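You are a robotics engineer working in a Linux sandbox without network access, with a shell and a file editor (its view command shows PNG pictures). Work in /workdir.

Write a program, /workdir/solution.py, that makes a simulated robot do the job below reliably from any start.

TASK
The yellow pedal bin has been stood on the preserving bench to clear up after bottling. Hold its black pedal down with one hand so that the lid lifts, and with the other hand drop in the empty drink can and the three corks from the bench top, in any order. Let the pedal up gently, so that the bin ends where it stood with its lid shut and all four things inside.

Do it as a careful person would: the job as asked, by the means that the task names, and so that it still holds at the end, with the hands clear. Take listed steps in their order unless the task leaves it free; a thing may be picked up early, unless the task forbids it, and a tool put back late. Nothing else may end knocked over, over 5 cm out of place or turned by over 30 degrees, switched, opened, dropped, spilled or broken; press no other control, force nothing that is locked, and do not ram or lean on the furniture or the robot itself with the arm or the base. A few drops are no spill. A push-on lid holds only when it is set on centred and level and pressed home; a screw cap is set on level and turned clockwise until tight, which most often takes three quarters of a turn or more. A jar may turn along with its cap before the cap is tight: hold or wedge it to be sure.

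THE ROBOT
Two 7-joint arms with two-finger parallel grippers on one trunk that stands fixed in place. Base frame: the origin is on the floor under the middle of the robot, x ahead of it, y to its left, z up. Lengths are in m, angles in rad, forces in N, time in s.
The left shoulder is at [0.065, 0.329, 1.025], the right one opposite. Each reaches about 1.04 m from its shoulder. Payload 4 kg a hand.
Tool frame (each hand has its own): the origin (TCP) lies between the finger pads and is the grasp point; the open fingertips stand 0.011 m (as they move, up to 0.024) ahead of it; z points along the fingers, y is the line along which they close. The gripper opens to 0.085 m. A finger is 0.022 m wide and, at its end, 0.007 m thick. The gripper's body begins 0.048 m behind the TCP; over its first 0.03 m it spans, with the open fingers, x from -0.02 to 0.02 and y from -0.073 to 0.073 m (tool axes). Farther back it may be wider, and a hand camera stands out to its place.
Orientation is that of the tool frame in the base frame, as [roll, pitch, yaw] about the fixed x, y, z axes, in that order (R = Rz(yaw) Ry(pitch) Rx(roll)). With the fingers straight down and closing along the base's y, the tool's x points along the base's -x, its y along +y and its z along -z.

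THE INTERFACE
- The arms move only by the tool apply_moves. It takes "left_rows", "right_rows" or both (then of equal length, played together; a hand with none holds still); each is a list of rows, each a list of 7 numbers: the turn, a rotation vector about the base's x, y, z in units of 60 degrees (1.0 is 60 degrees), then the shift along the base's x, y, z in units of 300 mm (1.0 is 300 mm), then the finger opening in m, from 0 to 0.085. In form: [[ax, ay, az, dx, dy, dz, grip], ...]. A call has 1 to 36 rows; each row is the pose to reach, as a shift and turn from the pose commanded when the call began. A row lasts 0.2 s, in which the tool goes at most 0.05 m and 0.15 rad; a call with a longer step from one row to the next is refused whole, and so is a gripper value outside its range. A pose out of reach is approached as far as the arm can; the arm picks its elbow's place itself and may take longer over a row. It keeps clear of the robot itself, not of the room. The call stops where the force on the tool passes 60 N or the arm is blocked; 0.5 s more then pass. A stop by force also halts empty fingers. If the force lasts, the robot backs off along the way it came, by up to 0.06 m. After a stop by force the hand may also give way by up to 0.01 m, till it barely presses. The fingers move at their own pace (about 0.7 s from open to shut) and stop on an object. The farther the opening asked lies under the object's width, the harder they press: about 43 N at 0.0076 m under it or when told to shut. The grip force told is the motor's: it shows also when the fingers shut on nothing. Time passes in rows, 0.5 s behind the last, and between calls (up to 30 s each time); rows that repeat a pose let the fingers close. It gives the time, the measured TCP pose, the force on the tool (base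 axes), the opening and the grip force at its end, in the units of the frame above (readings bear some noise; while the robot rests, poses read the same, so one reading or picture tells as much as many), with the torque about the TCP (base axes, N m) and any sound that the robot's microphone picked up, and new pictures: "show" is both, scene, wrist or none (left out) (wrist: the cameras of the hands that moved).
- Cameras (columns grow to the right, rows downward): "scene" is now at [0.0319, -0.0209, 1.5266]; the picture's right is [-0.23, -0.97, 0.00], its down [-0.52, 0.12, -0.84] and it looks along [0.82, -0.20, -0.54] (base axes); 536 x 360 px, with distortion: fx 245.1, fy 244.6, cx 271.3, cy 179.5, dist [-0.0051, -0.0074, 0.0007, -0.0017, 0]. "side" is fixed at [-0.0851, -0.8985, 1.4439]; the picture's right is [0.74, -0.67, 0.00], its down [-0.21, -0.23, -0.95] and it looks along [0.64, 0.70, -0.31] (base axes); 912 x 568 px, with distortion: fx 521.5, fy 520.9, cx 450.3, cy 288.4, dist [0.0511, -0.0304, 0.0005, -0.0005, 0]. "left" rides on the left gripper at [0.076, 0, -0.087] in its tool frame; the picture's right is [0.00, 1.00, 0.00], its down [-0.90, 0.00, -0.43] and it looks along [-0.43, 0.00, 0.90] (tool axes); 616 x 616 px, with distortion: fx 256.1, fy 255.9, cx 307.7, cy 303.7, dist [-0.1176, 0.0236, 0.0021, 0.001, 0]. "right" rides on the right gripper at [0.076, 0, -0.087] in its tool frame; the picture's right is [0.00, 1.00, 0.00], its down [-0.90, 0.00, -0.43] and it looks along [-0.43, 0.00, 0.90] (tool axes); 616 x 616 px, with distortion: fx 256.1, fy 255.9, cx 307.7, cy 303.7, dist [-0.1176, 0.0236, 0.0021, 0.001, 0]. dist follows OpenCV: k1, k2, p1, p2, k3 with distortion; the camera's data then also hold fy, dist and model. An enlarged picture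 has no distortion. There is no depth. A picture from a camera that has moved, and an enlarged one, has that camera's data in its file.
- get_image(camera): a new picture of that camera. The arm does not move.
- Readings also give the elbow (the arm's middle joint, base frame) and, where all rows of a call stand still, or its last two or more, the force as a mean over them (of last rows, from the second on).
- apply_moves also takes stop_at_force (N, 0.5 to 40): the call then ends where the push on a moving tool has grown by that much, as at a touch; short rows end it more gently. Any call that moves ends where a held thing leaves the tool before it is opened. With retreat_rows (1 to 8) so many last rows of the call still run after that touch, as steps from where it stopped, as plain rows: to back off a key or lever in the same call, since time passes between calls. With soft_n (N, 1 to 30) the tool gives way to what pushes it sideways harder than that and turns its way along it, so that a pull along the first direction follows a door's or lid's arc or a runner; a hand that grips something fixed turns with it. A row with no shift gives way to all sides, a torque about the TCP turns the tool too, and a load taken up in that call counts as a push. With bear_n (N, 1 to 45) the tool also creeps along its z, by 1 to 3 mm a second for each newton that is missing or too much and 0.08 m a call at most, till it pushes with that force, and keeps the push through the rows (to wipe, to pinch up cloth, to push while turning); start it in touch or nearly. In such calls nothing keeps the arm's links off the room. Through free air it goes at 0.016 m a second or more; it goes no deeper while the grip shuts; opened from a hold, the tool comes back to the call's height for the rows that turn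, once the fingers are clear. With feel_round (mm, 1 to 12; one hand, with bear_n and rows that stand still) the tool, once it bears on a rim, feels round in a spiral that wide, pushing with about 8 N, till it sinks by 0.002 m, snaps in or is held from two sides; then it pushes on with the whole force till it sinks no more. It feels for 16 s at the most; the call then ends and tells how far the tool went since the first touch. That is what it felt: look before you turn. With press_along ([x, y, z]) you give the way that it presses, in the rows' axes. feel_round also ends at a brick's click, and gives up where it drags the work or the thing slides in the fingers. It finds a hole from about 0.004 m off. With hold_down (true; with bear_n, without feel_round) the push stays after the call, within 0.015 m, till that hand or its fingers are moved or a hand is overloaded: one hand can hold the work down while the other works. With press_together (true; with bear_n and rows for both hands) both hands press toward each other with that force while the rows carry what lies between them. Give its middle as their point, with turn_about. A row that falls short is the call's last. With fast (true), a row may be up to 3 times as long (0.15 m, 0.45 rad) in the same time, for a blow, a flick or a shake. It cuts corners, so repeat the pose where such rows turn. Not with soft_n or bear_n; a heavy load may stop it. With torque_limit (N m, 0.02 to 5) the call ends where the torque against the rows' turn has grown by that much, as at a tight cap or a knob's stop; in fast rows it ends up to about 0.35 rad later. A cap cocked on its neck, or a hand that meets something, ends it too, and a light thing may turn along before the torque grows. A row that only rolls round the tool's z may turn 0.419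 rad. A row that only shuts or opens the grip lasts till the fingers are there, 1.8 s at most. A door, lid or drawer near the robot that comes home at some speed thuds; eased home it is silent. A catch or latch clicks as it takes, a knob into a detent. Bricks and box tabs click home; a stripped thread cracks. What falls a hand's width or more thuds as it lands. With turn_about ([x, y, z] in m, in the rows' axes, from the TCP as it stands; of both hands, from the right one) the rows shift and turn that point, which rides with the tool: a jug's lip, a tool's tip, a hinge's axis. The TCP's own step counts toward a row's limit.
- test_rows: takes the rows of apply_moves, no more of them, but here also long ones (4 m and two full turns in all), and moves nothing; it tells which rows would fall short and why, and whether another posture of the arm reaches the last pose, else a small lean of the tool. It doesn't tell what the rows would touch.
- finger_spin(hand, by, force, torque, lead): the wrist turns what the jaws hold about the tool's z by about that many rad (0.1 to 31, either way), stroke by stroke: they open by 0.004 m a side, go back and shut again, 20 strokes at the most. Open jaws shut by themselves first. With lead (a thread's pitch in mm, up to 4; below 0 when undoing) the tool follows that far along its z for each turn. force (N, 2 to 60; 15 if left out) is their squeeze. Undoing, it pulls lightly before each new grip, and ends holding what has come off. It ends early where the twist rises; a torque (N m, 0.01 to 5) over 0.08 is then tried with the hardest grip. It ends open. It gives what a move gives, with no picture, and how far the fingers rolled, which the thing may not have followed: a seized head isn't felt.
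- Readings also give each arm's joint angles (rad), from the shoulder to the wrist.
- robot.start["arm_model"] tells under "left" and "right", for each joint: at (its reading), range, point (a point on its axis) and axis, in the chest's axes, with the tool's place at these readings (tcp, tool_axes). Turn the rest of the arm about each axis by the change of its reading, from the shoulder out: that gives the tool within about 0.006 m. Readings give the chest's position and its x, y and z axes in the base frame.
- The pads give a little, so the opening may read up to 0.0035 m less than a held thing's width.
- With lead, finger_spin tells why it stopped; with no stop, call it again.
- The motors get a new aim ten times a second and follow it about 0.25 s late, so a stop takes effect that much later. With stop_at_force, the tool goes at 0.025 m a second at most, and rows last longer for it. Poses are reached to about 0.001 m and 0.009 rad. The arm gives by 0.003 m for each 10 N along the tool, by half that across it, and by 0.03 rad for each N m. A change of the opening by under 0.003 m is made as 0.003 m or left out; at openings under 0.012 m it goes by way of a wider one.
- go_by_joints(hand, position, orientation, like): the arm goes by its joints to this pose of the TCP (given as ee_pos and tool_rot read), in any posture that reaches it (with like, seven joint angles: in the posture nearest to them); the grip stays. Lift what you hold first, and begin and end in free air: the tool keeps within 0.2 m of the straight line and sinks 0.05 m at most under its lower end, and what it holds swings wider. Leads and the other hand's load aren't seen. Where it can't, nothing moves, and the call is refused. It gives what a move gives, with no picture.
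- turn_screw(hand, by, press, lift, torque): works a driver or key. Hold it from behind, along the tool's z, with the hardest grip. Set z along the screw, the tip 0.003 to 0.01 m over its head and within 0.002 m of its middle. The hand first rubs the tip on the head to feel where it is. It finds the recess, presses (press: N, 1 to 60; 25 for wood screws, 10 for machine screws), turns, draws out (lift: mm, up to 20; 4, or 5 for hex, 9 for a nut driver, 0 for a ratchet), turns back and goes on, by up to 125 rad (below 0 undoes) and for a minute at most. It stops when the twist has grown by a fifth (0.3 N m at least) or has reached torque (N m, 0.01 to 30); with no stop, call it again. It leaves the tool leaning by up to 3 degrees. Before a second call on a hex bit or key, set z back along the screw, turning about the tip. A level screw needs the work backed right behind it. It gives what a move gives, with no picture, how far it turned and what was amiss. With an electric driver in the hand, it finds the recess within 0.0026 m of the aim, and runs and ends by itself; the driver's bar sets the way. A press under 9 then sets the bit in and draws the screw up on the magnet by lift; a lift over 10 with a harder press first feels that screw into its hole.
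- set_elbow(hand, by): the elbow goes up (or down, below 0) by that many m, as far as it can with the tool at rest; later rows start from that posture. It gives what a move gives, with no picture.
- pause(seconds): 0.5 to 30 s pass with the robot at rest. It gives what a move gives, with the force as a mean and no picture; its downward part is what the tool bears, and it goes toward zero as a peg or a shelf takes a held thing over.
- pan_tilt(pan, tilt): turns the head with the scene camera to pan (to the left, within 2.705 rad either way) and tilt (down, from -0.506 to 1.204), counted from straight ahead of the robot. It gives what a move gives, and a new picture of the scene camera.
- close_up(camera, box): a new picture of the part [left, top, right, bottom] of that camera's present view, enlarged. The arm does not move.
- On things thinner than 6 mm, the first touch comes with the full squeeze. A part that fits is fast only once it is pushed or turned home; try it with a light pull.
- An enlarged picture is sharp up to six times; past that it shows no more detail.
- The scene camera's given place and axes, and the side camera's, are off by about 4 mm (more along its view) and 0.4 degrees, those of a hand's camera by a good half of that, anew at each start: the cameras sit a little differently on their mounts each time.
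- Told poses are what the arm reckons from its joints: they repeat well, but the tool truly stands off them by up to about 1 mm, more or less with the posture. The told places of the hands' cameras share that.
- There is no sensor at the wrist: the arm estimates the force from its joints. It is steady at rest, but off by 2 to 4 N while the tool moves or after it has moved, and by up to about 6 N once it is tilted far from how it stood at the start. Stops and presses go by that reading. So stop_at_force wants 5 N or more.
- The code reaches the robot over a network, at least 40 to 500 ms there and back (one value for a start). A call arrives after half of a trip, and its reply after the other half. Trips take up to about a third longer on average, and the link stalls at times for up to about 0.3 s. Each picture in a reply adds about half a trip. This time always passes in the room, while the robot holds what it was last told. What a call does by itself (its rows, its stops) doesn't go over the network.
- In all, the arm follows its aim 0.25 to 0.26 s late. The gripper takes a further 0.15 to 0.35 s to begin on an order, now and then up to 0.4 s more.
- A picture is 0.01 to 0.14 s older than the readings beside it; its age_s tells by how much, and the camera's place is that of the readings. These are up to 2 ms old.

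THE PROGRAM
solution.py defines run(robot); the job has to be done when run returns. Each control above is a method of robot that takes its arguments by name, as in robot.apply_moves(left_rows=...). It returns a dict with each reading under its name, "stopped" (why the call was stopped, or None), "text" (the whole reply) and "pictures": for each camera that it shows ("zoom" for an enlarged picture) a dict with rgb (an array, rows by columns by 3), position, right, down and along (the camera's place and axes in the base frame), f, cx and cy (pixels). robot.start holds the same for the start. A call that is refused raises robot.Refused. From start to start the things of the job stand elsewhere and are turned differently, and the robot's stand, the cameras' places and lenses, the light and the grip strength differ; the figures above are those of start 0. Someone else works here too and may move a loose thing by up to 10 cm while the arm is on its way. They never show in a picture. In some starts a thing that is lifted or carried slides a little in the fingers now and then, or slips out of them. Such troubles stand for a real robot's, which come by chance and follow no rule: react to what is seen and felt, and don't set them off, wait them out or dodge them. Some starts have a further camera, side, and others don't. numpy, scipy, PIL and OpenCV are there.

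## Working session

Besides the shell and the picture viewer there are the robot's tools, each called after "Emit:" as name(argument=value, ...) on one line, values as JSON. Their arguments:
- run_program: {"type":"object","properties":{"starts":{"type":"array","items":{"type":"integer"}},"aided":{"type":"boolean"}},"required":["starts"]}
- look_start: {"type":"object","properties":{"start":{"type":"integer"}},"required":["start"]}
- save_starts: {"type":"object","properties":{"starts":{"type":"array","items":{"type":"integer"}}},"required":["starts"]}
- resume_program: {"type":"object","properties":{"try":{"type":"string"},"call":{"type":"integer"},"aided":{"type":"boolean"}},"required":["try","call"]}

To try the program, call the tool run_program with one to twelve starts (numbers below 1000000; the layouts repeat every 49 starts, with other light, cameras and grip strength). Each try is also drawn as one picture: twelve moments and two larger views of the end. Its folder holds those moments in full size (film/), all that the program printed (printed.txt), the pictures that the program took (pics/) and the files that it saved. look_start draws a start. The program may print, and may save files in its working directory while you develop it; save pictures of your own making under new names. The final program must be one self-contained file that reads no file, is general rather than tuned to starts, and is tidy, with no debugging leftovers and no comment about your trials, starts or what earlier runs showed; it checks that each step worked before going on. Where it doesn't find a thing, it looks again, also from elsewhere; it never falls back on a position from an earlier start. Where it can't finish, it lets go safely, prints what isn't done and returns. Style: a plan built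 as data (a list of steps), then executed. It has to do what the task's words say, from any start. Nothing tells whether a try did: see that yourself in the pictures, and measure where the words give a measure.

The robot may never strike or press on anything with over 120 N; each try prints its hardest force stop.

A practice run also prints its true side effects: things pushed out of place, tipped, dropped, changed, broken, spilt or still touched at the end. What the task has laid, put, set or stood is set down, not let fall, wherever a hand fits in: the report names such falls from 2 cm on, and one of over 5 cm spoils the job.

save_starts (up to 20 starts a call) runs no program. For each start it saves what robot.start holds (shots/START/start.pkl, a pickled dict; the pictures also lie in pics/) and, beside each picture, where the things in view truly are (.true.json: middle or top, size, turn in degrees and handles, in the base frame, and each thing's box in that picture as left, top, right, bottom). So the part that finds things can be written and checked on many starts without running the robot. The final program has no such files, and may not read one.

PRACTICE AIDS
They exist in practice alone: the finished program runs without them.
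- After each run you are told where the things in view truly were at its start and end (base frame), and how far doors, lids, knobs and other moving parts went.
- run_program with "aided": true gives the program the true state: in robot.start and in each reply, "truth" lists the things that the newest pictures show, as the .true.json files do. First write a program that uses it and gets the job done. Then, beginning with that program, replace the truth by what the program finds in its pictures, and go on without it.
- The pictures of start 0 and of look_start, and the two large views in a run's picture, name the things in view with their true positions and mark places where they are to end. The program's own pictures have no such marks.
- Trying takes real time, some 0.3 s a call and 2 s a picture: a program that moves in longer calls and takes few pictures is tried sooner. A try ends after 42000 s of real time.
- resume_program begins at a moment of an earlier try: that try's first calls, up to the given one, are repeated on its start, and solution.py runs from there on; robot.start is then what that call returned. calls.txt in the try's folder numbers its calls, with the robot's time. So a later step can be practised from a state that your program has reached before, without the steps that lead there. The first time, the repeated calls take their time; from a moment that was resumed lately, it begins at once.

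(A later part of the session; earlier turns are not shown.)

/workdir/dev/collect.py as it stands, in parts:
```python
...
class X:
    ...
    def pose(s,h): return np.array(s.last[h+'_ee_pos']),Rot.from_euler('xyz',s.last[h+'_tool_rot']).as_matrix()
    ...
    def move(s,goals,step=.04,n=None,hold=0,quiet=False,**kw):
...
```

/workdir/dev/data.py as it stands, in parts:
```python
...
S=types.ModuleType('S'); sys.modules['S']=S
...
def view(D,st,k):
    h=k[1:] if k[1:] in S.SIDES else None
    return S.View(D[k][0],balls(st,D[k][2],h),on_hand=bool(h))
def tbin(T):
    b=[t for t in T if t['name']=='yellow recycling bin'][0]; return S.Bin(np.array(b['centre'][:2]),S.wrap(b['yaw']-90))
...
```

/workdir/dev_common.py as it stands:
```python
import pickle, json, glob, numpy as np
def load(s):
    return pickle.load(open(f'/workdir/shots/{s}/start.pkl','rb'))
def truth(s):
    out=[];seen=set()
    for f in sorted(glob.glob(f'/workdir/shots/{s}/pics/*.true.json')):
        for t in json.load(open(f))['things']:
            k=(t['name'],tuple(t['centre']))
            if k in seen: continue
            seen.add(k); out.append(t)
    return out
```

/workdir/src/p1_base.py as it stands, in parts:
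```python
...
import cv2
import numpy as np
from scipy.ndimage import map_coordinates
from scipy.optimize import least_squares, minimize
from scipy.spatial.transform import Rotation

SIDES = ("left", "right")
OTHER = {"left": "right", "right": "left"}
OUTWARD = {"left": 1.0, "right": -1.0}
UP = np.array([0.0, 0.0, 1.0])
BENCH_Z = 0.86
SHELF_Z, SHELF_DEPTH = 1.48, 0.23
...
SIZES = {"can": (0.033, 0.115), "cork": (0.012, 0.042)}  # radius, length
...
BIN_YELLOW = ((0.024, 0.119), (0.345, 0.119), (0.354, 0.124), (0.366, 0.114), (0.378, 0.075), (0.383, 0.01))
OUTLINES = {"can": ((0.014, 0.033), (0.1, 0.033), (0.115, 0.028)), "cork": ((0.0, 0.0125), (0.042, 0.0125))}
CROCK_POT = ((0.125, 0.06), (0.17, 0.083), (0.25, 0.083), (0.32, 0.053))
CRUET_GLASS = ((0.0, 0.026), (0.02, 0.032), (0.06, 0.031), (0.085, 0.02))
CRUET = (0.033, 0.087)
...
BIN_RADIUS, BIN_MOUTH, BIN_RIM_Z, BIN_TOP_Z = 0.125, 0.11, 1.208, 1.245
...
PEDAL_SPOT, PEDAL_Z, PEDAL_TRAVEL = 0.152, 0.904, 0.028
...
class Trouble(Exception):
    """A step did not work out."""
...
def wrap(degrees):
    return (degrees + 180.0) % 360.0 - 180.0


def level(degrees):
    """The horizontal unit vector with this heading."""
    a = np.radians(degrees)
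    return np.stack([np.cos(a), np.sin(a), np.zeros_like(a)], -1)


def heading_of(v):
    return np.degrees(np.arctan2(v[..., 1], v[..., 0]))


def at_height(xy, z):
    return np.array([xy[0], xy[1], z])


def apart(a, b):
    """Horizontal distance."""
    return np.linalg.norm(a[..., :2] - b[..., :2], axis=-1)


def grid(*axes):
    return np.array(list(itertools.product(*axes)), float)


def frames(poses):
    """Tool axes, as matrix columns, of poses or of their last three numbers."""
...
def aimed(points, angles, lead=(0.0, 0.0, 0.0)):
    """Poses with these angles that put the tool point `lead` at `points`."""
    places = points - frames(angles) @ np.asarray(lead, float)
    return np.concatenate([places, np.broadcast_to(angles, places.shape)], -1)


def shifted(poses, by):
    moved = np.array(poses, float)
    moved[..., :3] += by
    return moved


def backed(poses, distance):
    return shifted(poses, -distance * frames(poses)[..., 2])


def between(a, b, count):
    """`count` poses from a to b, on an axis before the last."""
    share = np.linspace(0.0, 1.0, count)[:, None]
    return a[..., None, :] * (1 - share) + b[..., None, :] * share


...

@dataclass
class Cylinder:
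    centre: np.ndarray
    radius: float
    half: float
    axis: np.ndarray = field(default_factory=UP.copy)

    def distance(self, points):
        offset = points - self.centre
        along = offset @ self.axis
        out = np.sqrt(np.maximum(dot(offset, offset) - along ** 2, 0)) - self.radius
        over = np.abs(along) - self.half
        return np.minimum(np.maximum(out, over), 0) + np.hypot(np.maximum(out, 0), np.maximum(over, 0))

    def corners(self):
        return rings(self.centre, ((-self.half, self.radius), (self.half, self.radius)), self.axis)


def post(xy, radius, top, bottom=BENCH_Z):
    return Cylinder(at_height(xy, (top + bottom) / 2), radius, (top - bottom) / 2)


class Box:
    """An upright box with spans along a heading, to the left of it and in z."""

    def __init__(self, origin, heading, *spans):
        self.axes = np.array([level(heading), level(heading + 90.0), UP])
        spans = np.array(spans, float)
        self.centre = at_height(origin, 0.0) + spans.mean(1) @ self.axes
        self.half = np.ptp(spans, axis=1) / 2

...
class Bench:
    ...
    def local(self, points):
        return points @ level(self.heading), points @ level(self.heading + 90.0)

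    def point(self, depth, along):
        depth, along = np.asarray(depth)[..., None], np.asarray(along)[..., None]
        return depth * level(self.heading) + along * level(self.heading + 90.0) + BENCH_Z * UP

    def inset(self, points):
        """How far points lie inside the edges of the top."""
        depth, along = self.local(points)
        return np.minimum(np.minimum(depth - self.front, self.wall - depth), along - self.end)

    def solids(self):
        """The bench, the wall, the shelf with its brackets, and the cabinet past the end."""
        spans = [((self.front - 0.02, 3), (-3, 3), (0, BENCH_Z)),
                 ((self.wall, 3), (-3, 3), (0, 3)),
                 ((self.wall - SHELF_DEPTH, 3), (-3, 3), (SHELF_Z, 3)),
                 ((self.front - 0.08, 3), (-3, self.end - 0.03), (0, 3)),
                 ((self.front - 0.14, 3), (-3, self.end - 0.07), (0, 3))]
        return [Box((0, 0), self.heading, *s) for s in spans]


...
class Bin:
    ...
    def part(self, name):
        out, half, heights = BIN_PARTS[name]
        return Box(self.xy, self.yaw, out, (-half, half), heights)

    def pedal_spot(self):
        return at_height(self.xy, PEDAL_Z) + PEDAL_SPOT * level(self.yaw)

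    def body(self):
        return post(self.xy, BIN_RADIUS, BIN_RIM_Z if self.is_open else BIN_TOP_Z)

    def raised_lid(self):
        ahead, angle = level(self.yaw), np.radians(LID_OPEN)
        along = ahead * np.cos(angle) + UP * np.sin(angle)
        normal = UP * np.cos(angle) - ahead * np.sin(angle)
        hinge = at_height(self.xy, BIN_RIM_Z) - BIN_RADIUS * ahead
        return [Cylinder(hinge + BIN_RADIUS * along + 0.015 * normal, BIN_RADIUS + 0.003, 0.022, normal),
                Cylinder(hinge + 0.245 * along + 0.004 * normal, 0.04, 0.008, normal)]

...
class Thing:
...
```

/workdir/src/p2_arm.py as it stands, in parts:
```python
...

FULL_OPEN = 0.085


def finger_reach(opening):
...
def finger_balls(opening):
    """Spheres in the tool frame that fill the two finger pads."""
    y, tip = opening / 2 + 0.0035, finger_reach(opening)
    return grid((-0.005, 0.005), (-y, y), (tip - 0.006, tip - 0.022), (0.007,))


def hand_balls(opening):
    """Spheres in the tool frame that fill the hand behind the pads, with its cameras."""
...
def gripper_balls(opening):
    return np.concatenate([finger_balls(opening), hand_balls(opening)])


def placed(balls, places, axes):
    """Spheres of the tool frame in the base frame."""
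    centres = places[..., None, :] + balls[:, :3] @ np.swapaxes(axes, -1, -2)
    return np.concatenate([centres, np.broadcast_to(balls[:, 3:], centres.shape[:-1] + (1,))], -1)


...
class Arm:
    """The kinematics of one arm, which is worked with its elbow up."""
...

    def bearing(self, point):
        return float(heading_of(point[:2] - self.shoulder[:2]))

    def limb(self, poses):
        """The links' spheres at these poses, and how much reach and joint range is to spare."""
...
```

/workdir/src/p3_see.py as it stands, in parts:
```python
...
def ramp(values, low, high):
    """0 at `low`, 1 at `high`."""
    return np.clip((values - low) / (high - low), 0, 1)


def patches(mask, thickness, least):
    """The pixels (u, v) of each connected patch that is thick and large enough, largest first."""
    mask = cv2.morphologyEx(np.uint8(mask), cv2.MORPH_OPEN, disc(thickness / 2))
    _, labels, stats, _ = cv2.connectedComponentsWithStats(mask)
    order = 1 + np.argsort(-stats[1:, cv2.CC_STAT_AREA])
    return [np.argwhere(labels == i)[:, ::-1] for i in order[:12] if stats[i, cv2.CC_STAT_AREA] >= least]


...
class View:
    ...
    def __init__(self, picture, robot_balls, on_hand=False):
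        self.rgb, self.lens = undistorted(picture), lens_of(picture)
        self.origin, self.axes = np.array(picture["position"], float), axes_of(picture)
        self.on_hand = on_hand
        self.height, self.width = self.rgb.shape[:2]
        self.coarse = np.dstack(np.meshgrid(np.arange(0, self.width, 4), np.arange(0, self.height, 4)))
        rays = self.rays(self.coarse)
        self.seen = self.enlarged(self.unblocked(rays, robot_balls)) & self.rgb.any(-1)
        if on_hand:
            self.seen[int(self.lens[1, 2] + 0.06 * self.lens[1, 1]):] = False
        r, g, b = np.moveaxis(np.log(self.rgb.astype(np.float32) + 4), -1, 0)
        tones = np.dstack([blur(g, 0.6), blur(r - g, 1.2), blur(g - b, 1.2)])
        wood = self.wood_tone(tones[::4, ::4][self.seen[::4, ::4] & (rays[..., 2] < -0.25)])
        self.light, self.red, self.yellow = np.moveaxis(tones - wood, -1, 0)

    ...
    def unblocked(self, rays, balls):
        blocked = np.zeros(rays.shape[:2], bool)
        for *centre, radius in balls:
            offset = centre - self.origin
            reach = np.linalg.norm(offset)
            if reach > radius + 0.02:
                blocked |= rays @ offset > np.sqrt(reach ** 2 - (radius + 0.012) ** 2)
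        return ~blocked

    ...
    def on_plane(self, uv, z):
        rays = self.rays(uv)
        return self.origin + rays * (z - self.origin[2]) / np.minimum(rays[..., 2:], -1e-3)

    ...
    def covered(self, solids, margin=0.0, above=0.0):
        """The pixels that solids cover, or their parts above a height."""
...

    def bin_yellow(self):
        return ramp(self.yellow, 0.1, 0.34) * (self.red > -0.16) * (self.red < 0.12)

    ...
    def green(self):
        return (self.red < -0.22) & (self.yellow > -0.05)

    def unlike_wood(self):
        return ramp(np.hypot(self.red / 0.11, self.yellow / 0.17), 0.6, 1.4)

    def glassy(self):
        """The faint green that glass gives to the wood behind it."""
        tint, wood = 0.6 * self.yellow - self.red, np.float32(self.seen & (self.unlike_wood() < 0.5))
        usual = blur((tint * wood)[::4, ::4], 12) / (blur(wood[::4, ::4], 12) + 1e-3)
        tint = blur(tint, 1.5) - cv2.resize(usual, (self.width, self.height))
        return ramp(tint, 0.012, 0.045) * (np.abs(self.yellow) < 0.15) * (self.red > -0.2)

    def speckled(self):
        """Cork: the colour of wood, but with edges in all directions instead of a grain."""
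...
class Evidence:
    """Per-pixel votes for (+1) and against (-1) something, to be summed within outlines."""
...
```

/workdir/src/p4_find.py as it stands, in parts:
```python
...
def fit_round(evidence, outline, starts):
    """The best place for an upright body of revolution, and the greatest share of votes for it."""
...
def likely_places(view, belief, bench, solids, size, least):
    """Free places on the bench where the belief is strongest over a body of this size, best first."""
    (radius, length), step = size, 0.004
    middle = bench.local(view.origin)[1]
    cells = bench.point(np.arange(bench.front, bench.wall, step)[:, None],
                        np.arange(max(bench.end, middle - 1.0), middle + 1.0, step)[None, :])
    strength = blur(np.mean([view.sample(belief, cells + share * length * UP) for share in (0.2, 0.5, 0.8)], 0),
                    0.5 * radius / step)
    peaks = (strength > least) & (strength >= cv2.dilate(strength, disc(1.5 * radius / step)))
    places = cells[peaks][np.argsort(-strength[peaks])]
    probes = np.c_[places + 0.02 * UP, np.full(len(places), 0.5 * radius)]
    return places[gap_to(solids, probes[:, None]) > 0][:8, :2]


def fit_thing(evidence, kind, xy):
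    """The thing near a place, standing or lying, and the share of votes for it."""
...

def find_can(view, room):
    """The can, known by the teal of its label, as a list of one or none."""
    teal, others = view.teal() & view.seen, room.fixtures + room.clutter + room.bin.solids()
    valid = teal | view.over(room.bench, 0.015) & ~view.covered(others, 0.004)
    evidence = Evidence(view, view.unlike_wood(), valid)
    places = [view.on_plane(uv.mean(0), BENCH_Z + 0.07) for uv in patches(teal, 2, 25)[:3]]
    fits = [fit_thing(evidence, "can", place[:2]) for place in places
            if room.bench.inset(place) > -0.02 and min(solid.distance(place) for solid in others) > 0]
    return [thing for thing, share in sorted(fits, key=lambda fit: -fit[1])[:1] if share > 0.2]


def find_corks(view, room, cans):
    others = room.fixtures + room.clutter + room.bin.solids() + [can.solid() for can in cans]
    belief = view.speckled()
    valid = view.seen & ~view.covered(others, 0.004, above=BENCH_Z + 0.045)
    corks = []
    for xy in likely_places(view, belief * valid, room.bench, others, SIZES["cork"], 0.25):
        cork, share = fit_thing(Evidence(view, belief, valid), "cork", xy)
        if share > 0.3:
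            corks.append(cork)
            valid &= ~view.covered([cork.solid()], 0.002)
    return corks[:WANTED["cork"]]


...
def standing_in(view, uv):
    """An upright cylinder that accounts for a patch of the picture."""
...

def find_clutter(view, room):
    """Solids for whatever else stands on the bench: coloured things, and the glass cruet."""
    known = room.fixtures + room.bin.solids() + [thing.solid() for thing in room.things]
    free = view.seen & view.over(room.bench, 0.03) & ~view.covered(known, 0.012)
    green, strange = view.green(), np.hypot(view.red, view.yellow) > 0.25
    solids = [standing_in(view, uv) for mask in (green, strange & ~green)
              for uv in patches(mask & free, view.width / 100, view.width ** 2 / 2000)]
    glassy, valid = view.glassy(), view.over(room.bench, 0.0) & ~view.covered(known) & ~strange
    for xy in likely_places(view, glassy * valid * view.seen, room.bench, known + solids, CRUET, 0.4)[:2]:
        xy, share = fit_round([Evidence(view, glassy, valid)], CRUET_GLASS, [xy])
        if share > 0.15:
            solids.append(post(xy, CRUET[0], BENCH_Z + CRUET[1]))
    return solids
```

View /workdir/view/a.png

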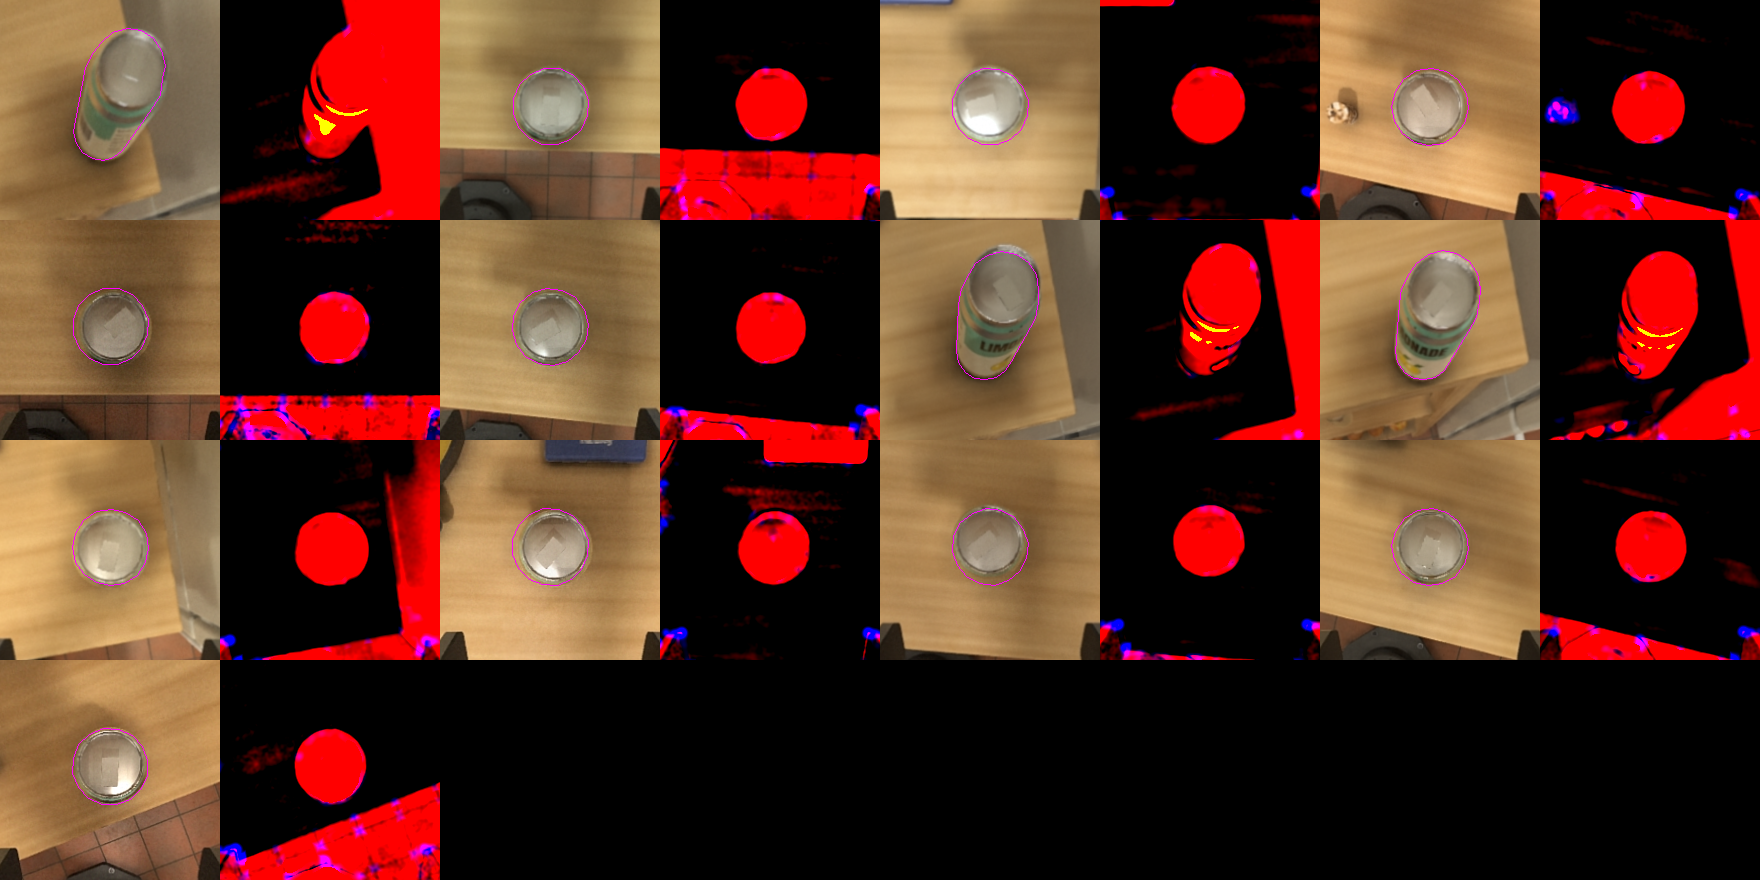

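```bash
cd /workdir; python3 - <<'E'
p='/workdir/src/p4_find.py'; s=open(p).read()
a=s.index('def find_can('); b=s.index('def find_corks(')
s=s[:a]+'''def find_can(view, room):
    """The can, known by the teal of its label or from above by its lid, as a list of one or none."""
    teal, others = view.teal() & view.seen, room.others()
    valid = teal | view.over(room.bench, 0.015) & ~view.covered(others, 0.004)
    belief = view.unlike_wood() * ~view.green()
    places = [view.on_plane(uv.mean(0), BENCH_Z + 0.07) for uv in patches(teal, 2, 25)[:3]]
    places = [place[:2] for place in places
              if room.bench.inset(place) > -0.02 and min(solid.distance(place) for solid in others) > 0]
    if view.on_hand:
        places += list(likely_places(view, belief * (valid & view.seen), room.bench, others, SIZES["can"], 0.5)[:2])
    evidence = Evidence(view, belief, valid)
    fits = sorted((fit_thing(evidence, "can", xy) for xy in places), key=lambda fit: -fit[1])
    return [can for can, share in fits[:1] if share > 0.25 and view.near(can.xy)]


'''+s[b:]
s=s.replace('''    others = room.fixtures + room.clutter + room.bin.solids() + [can.solid() for can in cans]
    belief = view.speckled()''','''    others, belief = room.others() + [can.solid() for can in cans], view.speckled()''')
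s=s.replace('''    places = cells[peaks][np.argsort(-strength[peaks])]
''','''    peaks &= view.near(cells)
    places = cells[peaks][np.argsort(-strength[peaks])]
''')
a=s.index('def find_clutter(')
s=s[:a]+'''def find_clutter(view, room):
    """Solids for the other coloured things that stand on the bench."""
    known = room.fixtures + room.bin.solids() + [thing.solid() for thing in room.things]
    free = view.seen & view.over(room.bench, 0.03) & ~view.covered(known, 0.012)
    return [standing_in(view, uv) for mask in (view.green(), view.strange() & ~view.green())
            for uv in patches(mask & free, view.width / 100, view.width ** 2 / 2000)]


def find_cruet(view, room):
    """A solid for the glass cruet, as a list of one or none."""
    things = [thing.solid() for thing in room.things]
    glassy = view.glassy()
    valid = view.over(room.bench, 0.0) & ~view.covered(room.fixtures + room.bin.solids() + things) & ~view.strange()
    solids = room.fixtures + room.clutter + room.bin.solids() + things
    places = likely_places(view, glassy * (valid & view.seen), room.bench, solids, CRUET, 0.4)
    xy, share = fit_round([Evidence(view, glassy, valid)], CRUET_GLASS, places[:2])
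    return [post(xy, CRUET[0], BENCH_Z + CRUET[1])] if share > 0.2 else []
'''
open(p,'w').write(s)

p='/workdir/src/p3_see.py'; s=open(p).read()
s=s.replace('''    def glassy(self):''','''    def strange(self):
        return np.hypot(self.red, self.yellow) > 0.25

    def glassy(self):''')
s=s.replace('''    def bin_yellow(self):''','''    def near(self, points):
        """Whether small things at these places are near enough to be told."""
        return apart(points, self.origin) < (0.33 if self.on_hand else 1.4)

    def bin_yellow(self):''')
s=s.replace('''        if on_hand:
            self.seen[int(self.lens[1, 2] + 0.06 * self.lens[1, 1]):] = False
''','')
s=s.replace('''            if reach > radius + 0.02:
                blocked |= rays @ offset > np.sqrt(reach ** 2 - (radius + 0.012) ** 2)''','''            if reach > radius + 0.02:
                blocked |= rays @ offset > reach * np.cos(np.arcsin(radius / reach) + 0.02)''')
open(p,'w').write(s)

p='/workdir/src/p1_base.py'; s=open(p).read()
s=s.replace('''((0.014, 0.033), (0.1, 0.033), (0.115, 0.028))''','''((0.014, 0.033), (0.095, 0.033), (0.115, 0.028))''')
a=s.index('@dataclass\nclass Room')
s=s[:a]+'''@dataclass
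class Room:
    bin: Bin = None
    bench: Bench = None
    fixtures: list = field(default_factory=list)  # solids of the tall things by the wall
    clutter: list = field(default_factory=list)   # solids of other things on the bench
    cruet: list = field(default_factory=list)
    things: list = field(default_factory=list)    # the can and the corks that lie about

    def others(self):
        """The solids on the bench that hide what is behind them."""
        return self.fixtures + self.clutter + self.bin.solids()

    def surroundings(self, without=()):
        """All solids but the bin's."""
        loose = [thing.solid() for thing in self.things if thing not in without]
        return self.bench.solids() + self.fixtures + self.clutter + self.cruet + loose

    def solids(self, without=()):
        return self.surroundings(without) + self.bin.solids()


def gap_to(solids, balls):
    """The least gap between each set of spheres [..., n, 4] and the solids."""
    least = np.full(balls.shape[:-2], 1.0)
    points, radii = np.ascontiguousarray(balls[..., :3]).reshape(-1, 3), balls[..., 3]
    for solid in solids:
        least = np.minimum(least, (solid.distance(points).reshape(radii.shape) - radii).min(-1))
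    return least
'''
s=s.replace('''        """The bench, the wall, the shelf with its brackets, and the cabinet past the end."""
        spans = [((self.front - 0.02, 3), (-3, 3), (0, BENCH_Z)),
                 ((self.wall, 3), (-3, 3), (0, 3)),''','''        """The wall, the shelf with its brackets, and the cabinet past the end with its handles."""
        spans = [((self.wall, 3), (-3, 3), (0, 3)),
                 ((self.wall - 0.03, 3), (-3, 3), (SHELF_Z - 0.09, 3)),''')
s=s.replace('''@dataclass
class Bench:''','''@dataclass
class Balls:
    balls: np.ndarray  # rows of x, y, z, radius

    def distance(self, points):
        return (cdist(points, self.balls[:, :3]) - self.balls[:, 3]).min(1)


@dataclass
class Bench:''')
s=s.replace('''    def solids(self):
        lid = self.raised_lid() if self.is_open else [self.part("tab")]
        return [self.body(), self.part("pedal"), self.part("hinge")] + lid
''','''    def solids(self, pedal=True):
        lid = self.raised_lid() if self.is_open else [self.part("tab")]
        return [self.body(), self.part("hinge")] + lid + [self.part("pedal")] * pedal

    def swept(self):
        """The rings through which its pedal and its lid's parts go as it is turned."""
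        return [post(self.xy, 0.18, PEDAL_Z + 0.005), post(self.xy, 0.146, BIN_TOP_Z - 0.015, 1.175)]
''')
s=s.replace('''from scipy.optimize import least_squares, minimize
''','''from scipy.optimize import least_squares, linear_sum_assignment, minimize
from scipy.sparse.csgraph import dijkstra
from scipy.spatial.distance import cdist
''')
s=s.replace('''import numpy as np
from scipy.nd''','''import numpy as np
from numpy.lib.stride_tricks import sliding_window_view
from scipy.nd''')
open(p,'w').write(s)
E
cat > src/p5_poses.py <<'E'


# ---------------------------------------------------------------- choosing poses

NO_LOAD = np.zeros((0, 4))
TIP = (0.0, 0.0, 0.02)  # the middle of the shut fingertips
LOOK_BACK = 0.1         # a thing is looked at from this far behind its grasp
WALL_TOUCH, WALL_CLEAR, WALL_SQUEEZE = 0.132, 0.168, 0.117  # the fingertips' distance from the bin's axis


@dataclass
class Choice:
    """A chosen pose, or several, with its cost."""
    poses: np.ndarray
    cost: float


@dataclass
class Space:
    """What one arm has to keep clear of."""
    arm: Arm
    solids: list
    other_arm: np.ndarray

    def clearance(self, poses, opening, load=NO_LOAD, touching=(), low=False):
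        """The least gap at each pose (below 0 if out of reach), and the reach to spare.

        The fingers may meet the solids in `touching`. With `low`, they may come close to the bench.
        """
        links, spare = self.arm.limb(poses)
        gaps, reached = np.full(spare.shape, -1.0), spare > 0
        if reached.any():
            links, places, axes = links[reached], poses[reached][:, :3], frames(poses[reached])
            hand = placed(hand_balls(opening), places, axes)
            front = placed(np.concatenate([finger_balls(opening), load]), places, axes)
            whole = np.concatenate([hand, front], 1)
            gaps[reached] = np.min([
                gap_to(self.solids, whole), gap_to(touching, hand), gap_to([*self.solids, *touching], links) - 0.015,
                gap_to([Balls(self.other_arm), TRUNK], np.concatenate([whole, links], 1)) - 0.025,
                ((whole[..., 2] - whole[..., 3]).min(1) - BENCH_Z) * (6.0 if low else 1.0)], 0)
        return gaps, spare

    def costs(self, options, opening, **details):
        """The cost of tight gaps and short reach for options [n, k, 6]; infinite where one does not fit."""
        costs = np.full(len(options), np.inf)
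        fits = (self.arm.limb(options)[1] > 0).all(1)
        gaps, spare = (values.min(1) for values in self.clearance(options[fits], opening, **details))
        tight = 2 * ramp(gaps, 0.03, 0.0) ** 2 + ramp(spare, 0.04, 0.0) ** 2
        costs[fits] = np.where(gaps > 0.004, tight, np.inf)
        return costs

    def route(self, start, goal, opening, load=NO_LOAD, bench=None):
        """Poses from start to goal between which the way is clear. A load stays over the bench."""
        ends = np.array([start, goal])
        end_gaps, end_spare = self.clearance(ends, opening, load)

        def fits(poses, margin):
            away = np.stack([travel(poses, end) for end in ends], -1)
            gaps, _ = self.clearance(poses, opening, load)
            good = gaps >= np.minimum(margin, (end_gaps - 0.002 + 0.12 * away).min(-1))
            good |= (away[..., 0] < 0.03) & (end_spare[0] <= 0)
            if len(load):
                good &= bench.inset(poses[..., :3]) >= min(0.06, bench.inset(ends[:, :3]).min() - 0.01)
            return good

        random = np.random.default_rng(0)
        for margin, count in ((0.035, 0), (0.035, 300), (0.02, 700), (0.008, 1500)):
            nodes = start + random.uniform(-0.2, 1.2, (count, 1)).clip(0, 1) * (goal - start)
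            nodes += random.normal(size=(count, 6)) * random.uniform(0, 1, (count, 1)) * [.13, .13, .13, 25, 25, 15]
            nodes = np.concatenate([ends, nodes[fits(nodes, margin)][:250]])
            lengths = travel(nodes[:, None], nodes[None]) ** 1.1 + 0.02
            for _ in range(400):
                way = shortest_way(lengths)
                blocked = [(a, b) for a, b in zip(way, way[1:]) if not fits(
                    between(nodes[a], nodes[b], int(travel(nodes[a], nodes[b]) / 0.012) + 2), margin).all()]
                if not blocked:
                    break
                for a, b in blocked:
                    lengths[a, b] = lengths[b, a] = np.inf
            if way and not blocked:
                return nodes[way]
        raise Trouble("there is no clear way for the arm")


def travel(a, b):
    """How far the hand goes between poses, turning included."""
    return np.hypot(np.linalg.norm(a[..., :3] - b[..., :3], axis=-1),
                    0.003 * np.linalg.norm(a[..., 3:] - b[..., 3:], axis=-1))


def shortest_way(lengths):
    """The nodes from node 0 to node 1, or none."""
    before, way = dijkstra(lengths, indices=1, return_predecessors=True)[1], [0]
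    while way[-1] > 1 or len(way) == 1:
        way.append(before[way[-1]])
    return way if way[-1] == 1 else []


def cheapest(options, costs):
    best = np.argmin(costs) if len(costs) else None
    return Choice(options[best], costs[best]) if best is not None and np.isfinite(costs[best]) else None


def opening_for(thing):
    return FULL_OPEN if thing.kind == "can" else 0.048 if thing.lying is None else 0.064


def grasp_options(space, thing):
    """Poses [n, 5, 6] that come in on a thing and lift it, and their costs."""
    bearing = space.arm.bearing(thing.xy)
    headings = bearing + np.arange(-100.0, 101.0, 10.0)
    if thing.lying is not None:
        headings = thing.lying + np.arange(-360.0, 361.0, 180.0 if thing.kind == "can" else 90.0)
        headings = (headings[np.abs(headings - bearing) < 110, None] + [-8, 0, 8]).ravel()
    angles = grid(headings, np.arange(30.0, 91.0, 7.5), [0])
    pitch, (radius, length) = np.radians(angles[:, 1]), SIZES[thing.kind]
    height = radius if thing.lying is not None else length - min(0.028, 0.4 * length)
    height = np.maximum(height, 0.003 + 0.0125 * np.sin(pitch) + 0.011 * np.cos(pitch))
    grasps = aimed(at_height(thing.xy, BENCH_Z) + height[:, None] * UP, angles, (0, 0, 0.012))
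    options = np.stack([backed(grasps, back) for back in (LOOK_BACK, 0.06, 0.03, 0)] + [lifted(grasps)], 1)
    costs = space.costs(options, opening_for(thing), low=True)
    return options, costs + ((angles[:, 1] - 70) / 40) ** 2 + ((angles[:, 0] - bearing) / 100) ** 2


def lifted(grasps):
    return backed(shifted(grasps, 0.03 * UP), 0.02)


def load_of(thing, grasp):
    """Spheres in the tool frame for a thing in the fingers."""
    balls = thing.balls()
    return np.c_[(balls[:, :3] - grasp[:3]) @ frames(grasp), balls[:, 3] + 0.003]


def choose_drop(space, bin_, load, opening):
    """Poses before and at the place from which a load falls into the open bin."""
    bearing = space.arm.bearing(bin_.xy)
    shifts = grid((0, 0.02, 0.04), (0, 0.025, 0.05), (0.04, 0.065, 0.09, 0.12))
    points = at_height(bin_.xy, BIN_RIM_Z) + shifts @ [level(bin_.yaw), -level(bearing), UP]
    angles = grid(bearing + np.arange(-48.0, 49.0, 12.0), np.arange(-12.0, 73.0, 12.0), [0])
    drops = aimed(points[:, None], angles, load[:, :3].mean(0)).reshape(-1, 6)
    balls = placed(load, drops[:, :3], frames(drops))
    to_rim = BIN_MOUTH - (apart(balls, bin_.xy) + balls[..., 3]).max(1)
    drops, to_rim = drops[to_rim > 0.015], to_rim[to_rim > 0.015]
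    options = np.stack([shifted(drops, -0.07 * level(drops[:, 3])), drops], 1)
    return cheapest(options, space.costs(options, opening, load=load) + ramp(to_rim, 0.06, 0.0) ** 2
                    + 4 * (drops[:, 2] - BIN_RIM_Z) + ((drops[:, 3] - bearing) / 80) ** 2)


def choose_press(space, bin_, side):
    """Poses for the shut fingertips: off the pedal, over it, on it and at the end of its travel."""
    bearing = space.arm.bearing(bin_.xy)
    inward = bearing + wrap(bin_.yaw + 180 - bearing)
    angles = grid(inward + np.arange(-80.0, 81.0, 10.0), np.arange(20.0, 71.0, 10.0), (-90, -45, 0, 45, 90))
    aside = np.repeat((-0.02, 0.0, 0.02), len(angles))
    spots = bin_.pedal_spot() + 0.008 * UP + aside[:, None] * level(bin_.yaw + 90)
    on = aimed(spots, np.tile(angles, (3, 1)), TIP)
    over = shifted(on, 0.015 * UP)
    options = np.stack([backed(over, 0.08), over, on, shifted(on, -PEDAL_TRAVEL * UP)], 1)
    outward = -OUTWARD[side] * (on[:, 3] - bearing)
    return cheapest(options, space.costs(options, 0.0, low=True) + 15 * np.abs(aside) + (on[:, 5] / 120) ** 2
                    + ((on[:, 4] - 48) / 40) ** 2 + ((outward - 30) / 60) ** 2)


def wall_poses(xy, grip, distance, turn=0.0):
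    """A hand's poses by the bin's wall. Its grip is [place round the bin, z, heading, pitch, roll]."""
    points = at_height(xy, 0.0) + distance * level(grip[..., 0] + turn) + grip[..., 1:2] * UP
    return aimed(points, grip[..., 2:], TIP)


def choose_stroke(spaces, bin_, turn):
    """Each hand's grip for turning the bin between two fingertips, and how far one stroke turns; or None."""
    axis, step = heading_of(bin_.xy), 5.0
    offsets, best = np.arange(-60.0, 61.0, step), (np.inf, None)
    for z in (1.02, 1.07, 1.12):
        grips, costs = {}, {}
        for side in SIDES:
            angles = grid(axis - OUTWARD[side] * np.arange(-10.0, 81.0, 7.5), (0, 14, 28), [0])
            places = grid(axis + 90 * OUTWARD[side] + offsets, [z])
            grip = grips[side] = np.array([[[*place, *angle] for place in places] for angle in angles])
            options = np.stack([wall_poses(bin_.xy, grip, r) for r in (WALL_TOUCH, WALL_CLEAR)], 2)
            wall = [post(bin_.xy, BIN_RADIUS - 0.01, BIN_TOP_Z)]
            cost = spaces[side].costs(options.reshape(-1, 2, 6), 0.0, touching=wall).reshape(grip.shape[:2])
            costs[side] = cost + ((grip[..., 3] - 20) / 40) ** 2
        for steps in range(2, int(np.clip(np.ceil(abs(turn) / step), 2, 9)) + 1):
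            windows = {side: sliding_window_view(costs[side], steps + 1, 1).max(2) for side in SIDES}
            left, right = np.meshgrid(*(np.arange(windows[side].shape[1]) for side in SIDES), indexing="ij")
            skew = step * (left - right)  # how far the two places are from opposite, toward the robot
            total = windows["left"].min(0)[left] + windows["right"].min(0)[right] + (skew / 20) ** 2 - 0.5 * steps
            total[(skew < 0) | (skew > 30)] = np.inf
            if total.min() < best[0]:
                firsts = dict(zip(SIDES, np.unravel_index(total.argmin(), total.shape)))
                chosen = {side: grips[side][windows[side][:, i].argmin(), i + steps * (turn < 0)]
                          for side, i in firsts.items()}
                best = total.min(), (chosen, np.sign(turn) * min(step * steps, abs(turn)))
    return best[1]
E
python3 - <<'E'
p='/workdir/src/p2_arm.py'; s=open(p).read()
s=s.replace('''FULL_OPEN = 0.085
''','''FULL_OPEN = 0.085
TRUNK = post((0.0, 0.0), 0.09, 1.65, 0.0)
''')
s=s.replace('''    def bearing(self, point):''','''    def balls_in(self, pose, opening):
        return np.concatenate([self.limb(pose)[0], placed(gripper_balls(opening), pose[:3], frames(pose))])

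    def bearing(self, point):''')
open(p,'w').write(s)
E
cat > src/p6_plan.py <<'E'


# ---------------------------------------------------------------- planning

@dataclass
class Approach:
    """One way to do the job: how far the bin is turned, which hand presses, and what is moved over first."""
    turn: float
    pedal_hand: str
    cost: float = 0.0
    moves: list = field(default_factory=list)  # hand, thing, new place


class Planner:
    """Weighs the ways to get the things that lie about into the bin."""

    def __init__(self, room, arms, parks, balky):
        self.room, self.arms, self.balky = room, arms, balky
        self.parked = {side: arms[side].balls_in(parks[side], FULL_OPEN) for side in SIDES}

    def space(self, side, solids, other_arm=None):
        return Space(self.arms[side], solids, self.parked[OTHER[side]] if other_arm is None else other_arm)

    def best(self, turned):
        """The cheapest approach for a bin that has been turned by so much already."""
        turns = [turn for turn in np.arange(-180.0, 181.0, 15.0) if abs(turn + turned) <= 200]
        approaches = [Approach(turn, side, abs(turn) / 40 + (2.5 if turn and not turned else 0.0))
                      for turn in sorted(turns, key=abs) for side in SIDES]
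        can_turn = choose_stroke({side: self.space(side, self.room.surroundings(self.room.things)
                                                   + self.room.bin.swept()) for side in SIDES}, self.room.bin, 30.0)
        best = Approach(0.0, "", np.inf)
        for approach in approaches:
            if approach.cost < best.cost and (can_turn or not approach.turn):
                self.weigh(approach, best.cost)
                best = min(best, approach, key=lambda a: a.cost)
        if not best.pedal_hand:
            raise Trouble("the pedal and the bin's mouth cannot both be reached")
        return best

    def weigh(self, approach, limit):
        """Works out an approach's moves and its cost, as long as that stays under the limit."""
        room, pedal_hand, drop_hand = self.room, approach.pedal_hand, OTHER[approach.pedal_hand]
        turned = replace(room.bin, yaw=room.bin.yaw + approach.turn)
        opened, fixed = replace(turned, is_open=True), room.surroundings(room.things)
        sweep = [Bin(room.bin.xy, yaw).part("pedal")
                 for yaw in np.linspace(room.bin.yaw, turned.yaw, int(abs(approach.turn) / 10) + 1)]
        press = choose_press(self.space(pedal_hand, fixed + turned.solids(pedal=False)), turned, pedal_hand)
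        if not press or approach.turn and gap_to(fixed, self.edges_of(sweep)) < 0.012:
            approach.cost = np.inf
            return
        pressing = self.arms[pedal_hand].balls_in(press.poses[-1], 0.0)
        drop = choose_drop(self.space(drop_hand, fixed + opened.solids(), pressing), opened, CAN_LOAD, FULL_OPEN)
        approach.cost += press.cost + drop.cost if drop else np.inf
        taken = sweep + [Balls(self.arms[pedal_hand].balls_in(pose, 0.0)) for pose in press.poses]
        standing_now = list(room.things)

        def grasp_cost(thing, others):
            if gap_to(taken, thing.balls()) < 0.015:
                return np.inf
            solids = fixed + opened.solids() + [other.solid() for other in others]
            return grasp_options(self.space(drop_hand, solids, pressing), thing)[1].min()

        costs = {}
        for thing in room.things:
            if approach.cost + sum(min(cost, MOVE_COST) for cost in costs.values()) >= limit:
                approach.cost = np.inf
                return
            costs[thing] = np.inf if thing in self.balky else grasp_cost(thing, set(room.things) - {thing})
        for thing in sorted(room.things, key=lambda t: np.linalg.norm(t.xy)):
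            cost, others = costs[thing], [other for other in standing_now if other is not thing]
            if cost > MOVE_COST + 0.5 and approach.cost + MOVE_COST < limit:
                move_cost, hand, moved = self.best_move(thing, others, grasp_cost)
                if move_cost < cost:
                    cost, standing_now = move_cost, others + [moved]
                    approach.moves.append((hand, thing, moved.xy))
            approach.cost += min(cost, LEFT_OUT_COST)

    @staticmethod
    def edges_of(boxes):
        corners = np.concatenate([box.corners() for box in boxes])
        return np.c_[corners, np.zeros(len(corners))]

    def best_move(self, thing, others, grasp_cost):
        """The cost, the hand and the moved thing for the best place to move a thing over to."""
        room, bench = self.room, self.room.bench
        solids = room.solids(room.things) + [other.solid() for other in others]
        middle = bench.local(at_height(room.bin.xy, 0))[1]
        places = bench.point(*grid(bench.front + np.arange(0.07, 0.24, 0.04), middle + np.arange(-0.6, 0.6, 0.04)).T)
        probes = np.c_[places + 0.03 * UP, np.full(len(places), SIZES[thing.kind][0])][:, None]
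        gaps = gap_to(solids + room.bin.swept(), probes)
        free = (gaps > 0.05) & (bench.inset(places) > 0.06)
        places, cheap = places[free, :2], 1.5 * apart(places[free], thing.xy) + ramp(gaps[free], 0.09, 0.03)
        picks = {side: grasp_options(self.space(side, solids), thing) for side in SIDES}
        best = (np.inf, None, None)
        for i in np.argsort(cheap):
            if MOVE_COST + cheap[i] >= best[0]:
                break
            moved = replace(thing, xy=places[i])
            cost = MOVE_COST + cheap[i] + grasp_cost(moved, others)
            for side in SIDES if cost < best[0] else ():
                pick, pick_costs = picks[side]
                both = pick_costs + set_down_costs(self.space(side, solids), moved, pick)
                best = min(best, (cost + 0.5 * both.min(), side, moved), key=lambda move: move[0])
        return best


def set_down_costs(space, moved, picks):
    """For each way to pick a thing up, the cost of setting it down with the same pitch."""
    options, costs = grasp_options(space, moved)
    return np.where(picks[:, None, 0, 4] == options[None, :, 0, 4], costs, np.inf).min(1)
E
python3 - <<'E'
p='/workdir/src/p6_plan.py'; s=open(p).read()
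s=s.replace('''@dataclass
class Approach:''','''MOVE_COST, LEFT_OUT_COST = 2.0, 12.0
CAN_LOAD = np.array([[0, 0, z, 0.041] for z in (0.004, 0.042, 0.079)])


@dataclass
class Approach:''')
open(p,'w').write(s)
E
cd dev; cat > rooms.py <<'E'
from data import *
def room_of(s):
    d=load(s); T=truth(s); b=tbin(T); g=lambda n:[np.array(t['centre']) for t in T if t['name']==n]
    hd=45. if s%49 in(1,22) else 0.
    be=S.Bench(hd,0,0,0)
    if g('lettuce'): off=np.array(be.local(g('lettuce')[0]))-[.55,.6]
    elif g('vinegar crock tap'): off=np.array(be.local(g('vinegar crock tap')[0]))-[.765,.38]
    else: off={1:np.array([0,0.]),22:np.array([.05,0])}.get(s%49)
    if off is None: print('no offset',s); off=np.zeros(2)
    be=S.Bench(hd,.452+off[0],1.05+off[0],-.66+off[1]); P=lambda x,y:be.point(x+off[0],y+off[1])[:2]
    xy=P(.888,.382); fx=[S.post(xy,r,.86+t) for r,t in S.CROCK_STEPS]+[S.post(P(.888-.105,.382),.032,1.06,.98)]
    fx+=[S.Box(P(.712,-.42),hd,sp,(-h,h),(.86,.86+t)) for sp,h,t in S.CRUSHER_STEPS]
    cl=[S.post(P(.56,.615),.054,.946),S.post(P(.76,.78),.08,.99),S.post(P(.545,.87),.046,1.03)]
    room=S.Room(b,be,fx,cl,[S.post(c,.033,.947) for c in g('vinegar cruet')],[S.Thing('can',c[:2]) for c in g('empty lemonade can')]+[S.Thing('cork',c[:2]) for c in g('cork')])
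    arms={h:S.Arm(d,h) for h in S.SIDES}; az=S.heading_of(b.xy)
    parks={h:np.r_[S.at_height(arms[h].shoulder,1.14)+.26*S.level(az+55*S.OUTWARD[h]),az+55*S.OUTWARD[h],90,0] for h in S.SIDES}
    return room,arms,parks
E
cat > t_plan.py <<'E'
from rooms import *
for s in eval(sys.argv[1]):
    room,arms,parks=room_of(s); t0=time.time(); pl=S.Planner(room,arms,parks,[])
    st=S.choose_stroke({h:pl.space(h,room.surroundings()+room.bin.swept()) for h in S.SIDES},room.bin,90.)
    try: a=pl.best(0.)
    except S.Trouble as e: print(s,'FAIL',e,st); continue
    print(s,room.bin.xy.round(2),round(room.bin.yaw),'turn',a.turn,a.pedal_hand,round(a.cost,1),[(h[0],t.kind,t.xy.round(2).tolist(),p.round(2).tolist()) for h,t,p in a.moves],'| stroke',st and (int(st[1]),[st[0][h].round(2).tolist()[:4] for h in S.SIDES]) if a.turn else '',round(time.time()-t0),flush=True)
E
(OMP_NUM_THREADS=1 timeout 550 python3 t_plan.py "range(0,49,2)" > /tmp/a.txt 2>&1 &) ; OMP_NUM_THREADS=1 timeout 550 python3 t_plan.py "range(1,49,2)" > /tmp/b.txt 2>&1; sleep 5; cat /tmp/a.txt /tmp/b.txt | sort -n
```

```text
0 [0.81 0.07] 131 turn 0.0 left 1.4 [] | stroke  1
no offset 3
1 [0.54 0.41] 61 turn 135.0 right 10.1 [] | stroke (45, [[97.41, 1.12, -35.09, 14.0], [-87.59, 1.12, 87.41, 14.0]]) 20
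2 [ 0.82 -0.11] -165 turn 0.0 right 3.8 [('r', 'can', [0.5, -0.31], [0.52, -0.03])] | stroke  11
3 FAIL the pedal and the bin's mouth cannot both be reached ({'left': array([107.036,   1.12 , -27.964,  28.   ,   0.   ]), 'right': array([-92.964,   1.12 ,  49.536,  14.   ,   0.   ])}, np.float64(25.0))
4 FAIL the pedal and the bin's mouth cannot both be reached ({'left': array([105.217,   1.12 , -32.283,  28.   ,   0.   ]), 'right': array([-94.783,   1.12 ,  52.717,  14.   ,   0.   ])}, np.float64(30.0))
5 [ 0.81 -0.15] -101 turn 0.0 right 1.7 [] | stroke  1
6 [0.73 0.18] -4 turn -60.0 right 9.1 [('r', 'can', [0.61, -0.2], [0.57, -0.06])] | stroke (45, [[68.52, 1.12, -66.48, 14.0], [-116.48, 1.12, 78.52, 14.0]]) 14
7 [0.9  0.05] -70 turn 0.0 right 5.1 [('r', 'can', [0.55, -0.56], [0.64, -0.15])] | stroke  3
8 [0.89 0.  ] 115 turn 0.0 left 2.2 [] | stroke  1
9 [0.86 0.04] 25 turn 75.0 left 8.6 [('l', 'cork', [0.6, 0.4], [0.52, 0.12])] | stroke (45, [[72.73, 1.12, -47.27, 14.0], [-117.27, 1.12, 52.73, 14.0]]) 9
10 [ 0.82 -0.09] -158 turn 0.0 right 5.9 [('r', 'can', [0.65, -0.32], [0.57, 0.07])] | stroke  10
11 [0.91 0.08] -139 turn 0.0 right 3.6 [('r', 'can', [0.59, -0.23], [0.52, -0.08])] | stroke  9
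12 [0.83 0.08] -166 turn 0.0 right 3.6 [('l', 'can', [0.56, -0.06], [0.52, 0.08])] | stroke  6
13 [ 0.85 -0.13] -84 turn 0.0 right 4.6 [('r', 'can', [0.59, -0.43], [0.57, -0.29])] | stroke  3
14 [0.88 0.05] -64 turn 0.0 right 3.8 [] | stroke  1
15 [0.69 0.08] 160 turn 0.0 left 7.6 [('l', 'cork', [0.55, 0.33], [0.68, -0.2]), ('l', 'cork', [0.63, 0.33], [0.52, -0.12])] | stroke  13
16 [ 0.91 -0.11] 94 turn 0.0 left 3.7 [('l', 'cork', [0.75, 0.21], [0.64, 0.05])] | stroke  2
17 [ 0.7  -0.09] 77 turn 0.0 left 7.1 [('l', 'cork', [0.74, 0.25], [0.52, -0.33])] | stroke  10
18 [ 0.82 -0.01] 66 turn 0.0 left 6.6 [('l', 'cork', [0.65, 0.35], [0.6, 0.19])] | stroke  7
19 [ 0.7  -0.01] -88 turn 0.0 right 14.7 [] | stroke  80
20 [ 0.87 -0.06] 98 turn 0.0 left 4.3 [('l', 'cork', [0.66, 0.26], [0.57, 0.02])] | stroke  3
21 [ 0.88 -0.03] -167 turn 0.0 right 7.2 [('l', 'cork', [0.66, -0.13], [0.57, -0.03]), ('r', 'can', [0.54, -0.4], [0.57, 0.33])] | stroke  13
22 [0.8  0.51] -135 turn 0.0 right 5.5 [('l', 'can', [0.58, 0.22], [0.49, 0.49])] | stroke  4
23 [ 0.92 -0.13] 161 turn 0.0 left 4.7 [('l', 'cork', [0.63, 0.08], [0.6, -0.09])] | stroke  5
24 [ 0.82 -0.11] 96 turn 0.0 left 2.2 [] | stroke  1
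25 [0.87 0.02] -151 turn 0.0 right 1.6 [] | stroke  5
26 [ 0.85 -0.03] -98 turn 0.0 right 4.1 [('r', 'can', [0.53, -0.37], [0.52, -0.23])] | stroke  7
27 [0.88 0.  ] 51 turn 60.0 left 7.6 [] | stroke (40, [[70.07, 1.12, -42.43, 14.0], [-114.93, 1.12, 50.07, 14.0]]) 5
28 [0.82 0.02] 97 turn 0.0 left 5.5 [('l', 'cork', [0.54, 0.38], [0.57, 0.19])] | stroke  5
29 [ 0.93 -0.06] 125 turn 0.0 right 5.5 [('l', 'can', [0.65, -0.2], [0.73, 0.26])] | stroke  5
30 [ 0.92 -0.17] -131 turn 0.0 right 4.4 [('r', 'can', [0.6, -0.47], [0.57, -0.29])] | stroke  8
31 [ 0.92 -0.05] 141 turn 0.0 right 4.8 [('l', 'can', [0.55, -0.24], [0.68, 0.23])] | stroke  5
32 [ 0.84 -0.13] -124 turn 0.0 right 4.5 [('r', 'can', [0.65, -0.55], [0.57, -0.25])] | stroke  7
33 FAIL the pedal and the bin's mouth cannot both be reached ({'left': array([ 72.999,   1.02 , -47.001,  14.   ,   0.   ]), 'right': array([-122.001,    1.02 ,   30.499,   28.   ,    0.   ])}, np.float64(20.0))
34 [ 0.84 -0.1 ] -62 turn -45.0 right 7.7 [('r', 'can', [0.55, -0.54], [0.52, -0.26])] | stroke (40, [[57.89, 1.02, -57.11, 14.0], [-132.11, 1.02, 35.39, 28.0]]) 10
35 [ 0.9  -0.07] 111 turn 120.0 right 7.0 [] | stroke (45, [[75.3, 1.12, -47.2, 14.0], [-119.7, 1.12, 37.8, 14.0]]) 10
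36 [ 0.94 -0.19] -89 turn -45.0 right 6.7 [] | stroke (15, [[78.75, 1.02, -46.25, 14.0], [-121.25, 1.02, 23.75, 28.0]]) 13
37 [ 0.73 -0.1 ] 69 turn 0.0 left 4.5 [('l', 'cork', [0.49, 0.47], [0.52, 0.14])] | stroke  4
38 [0.88 0.01] 145 turn 0.0 left 1.3 [] | stroke  1
39 [ 0.9  -0.17] 138 turn 0.0 right 6.7 [('r', 'can', [0.53, -0.39], [0.52, 0.11])] | stroke  10
40 [ 0.92 -0.09] -101 turn 0.0 right 2.8 [] | stroke  1
41 [0.89 0.05] 136 turn 0.0 left 1.7 [] | stroke  1
42 FAIL the pedal and the bin's mouth cannot both be reached ({'left': array([ 80.133,   1.12 , -47.367,  14.   ,   0.   ]), 'right': array([-114.867,    1.12 ,   37.633,   14.   ,    0.   ])}, np.float64(40.0))
43 [ 0.94 -0.14] -69 turn -60.0 right 8.2 [] | stroke (20, [[71.62, 1.02, -43.38, 14.0], [-123.38, 1.02, 26.62, 28.0]]) 6
44 [0.85 0.04] -85 turn 0.0 right 2.8 [] | stroke  5
45 [ 0.7  -0.01] 2 turn -90.0 right 7.5 [] | stroke (45, [[69.27, 1.07, -73.23, 14.0], [-110.73, 1.07, 71.77, 14.0]]) 9
46 [0.95 0.04] 168 turn 0.0 left 4.7 [('l', 'cork', [0.66, 0.28], [0.65, 0.0])] | stroke  7
47 FAIL the pedal and the bin's mouth cannot both be reached ({'left': array([ 68.695,   1.12 , -48.805,  14.   ,   0.   ]), 'right': array([-131.305,    1.12 ,   36.195,   28.   ,    0.   ])}, np.float64(35.0))
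48 [ 0.85 -0.05] -99 turn 0.0 right 3.9 [('r', 'can', [0.58, -0.52], [0.56, -0.21])] | stroke  7
```

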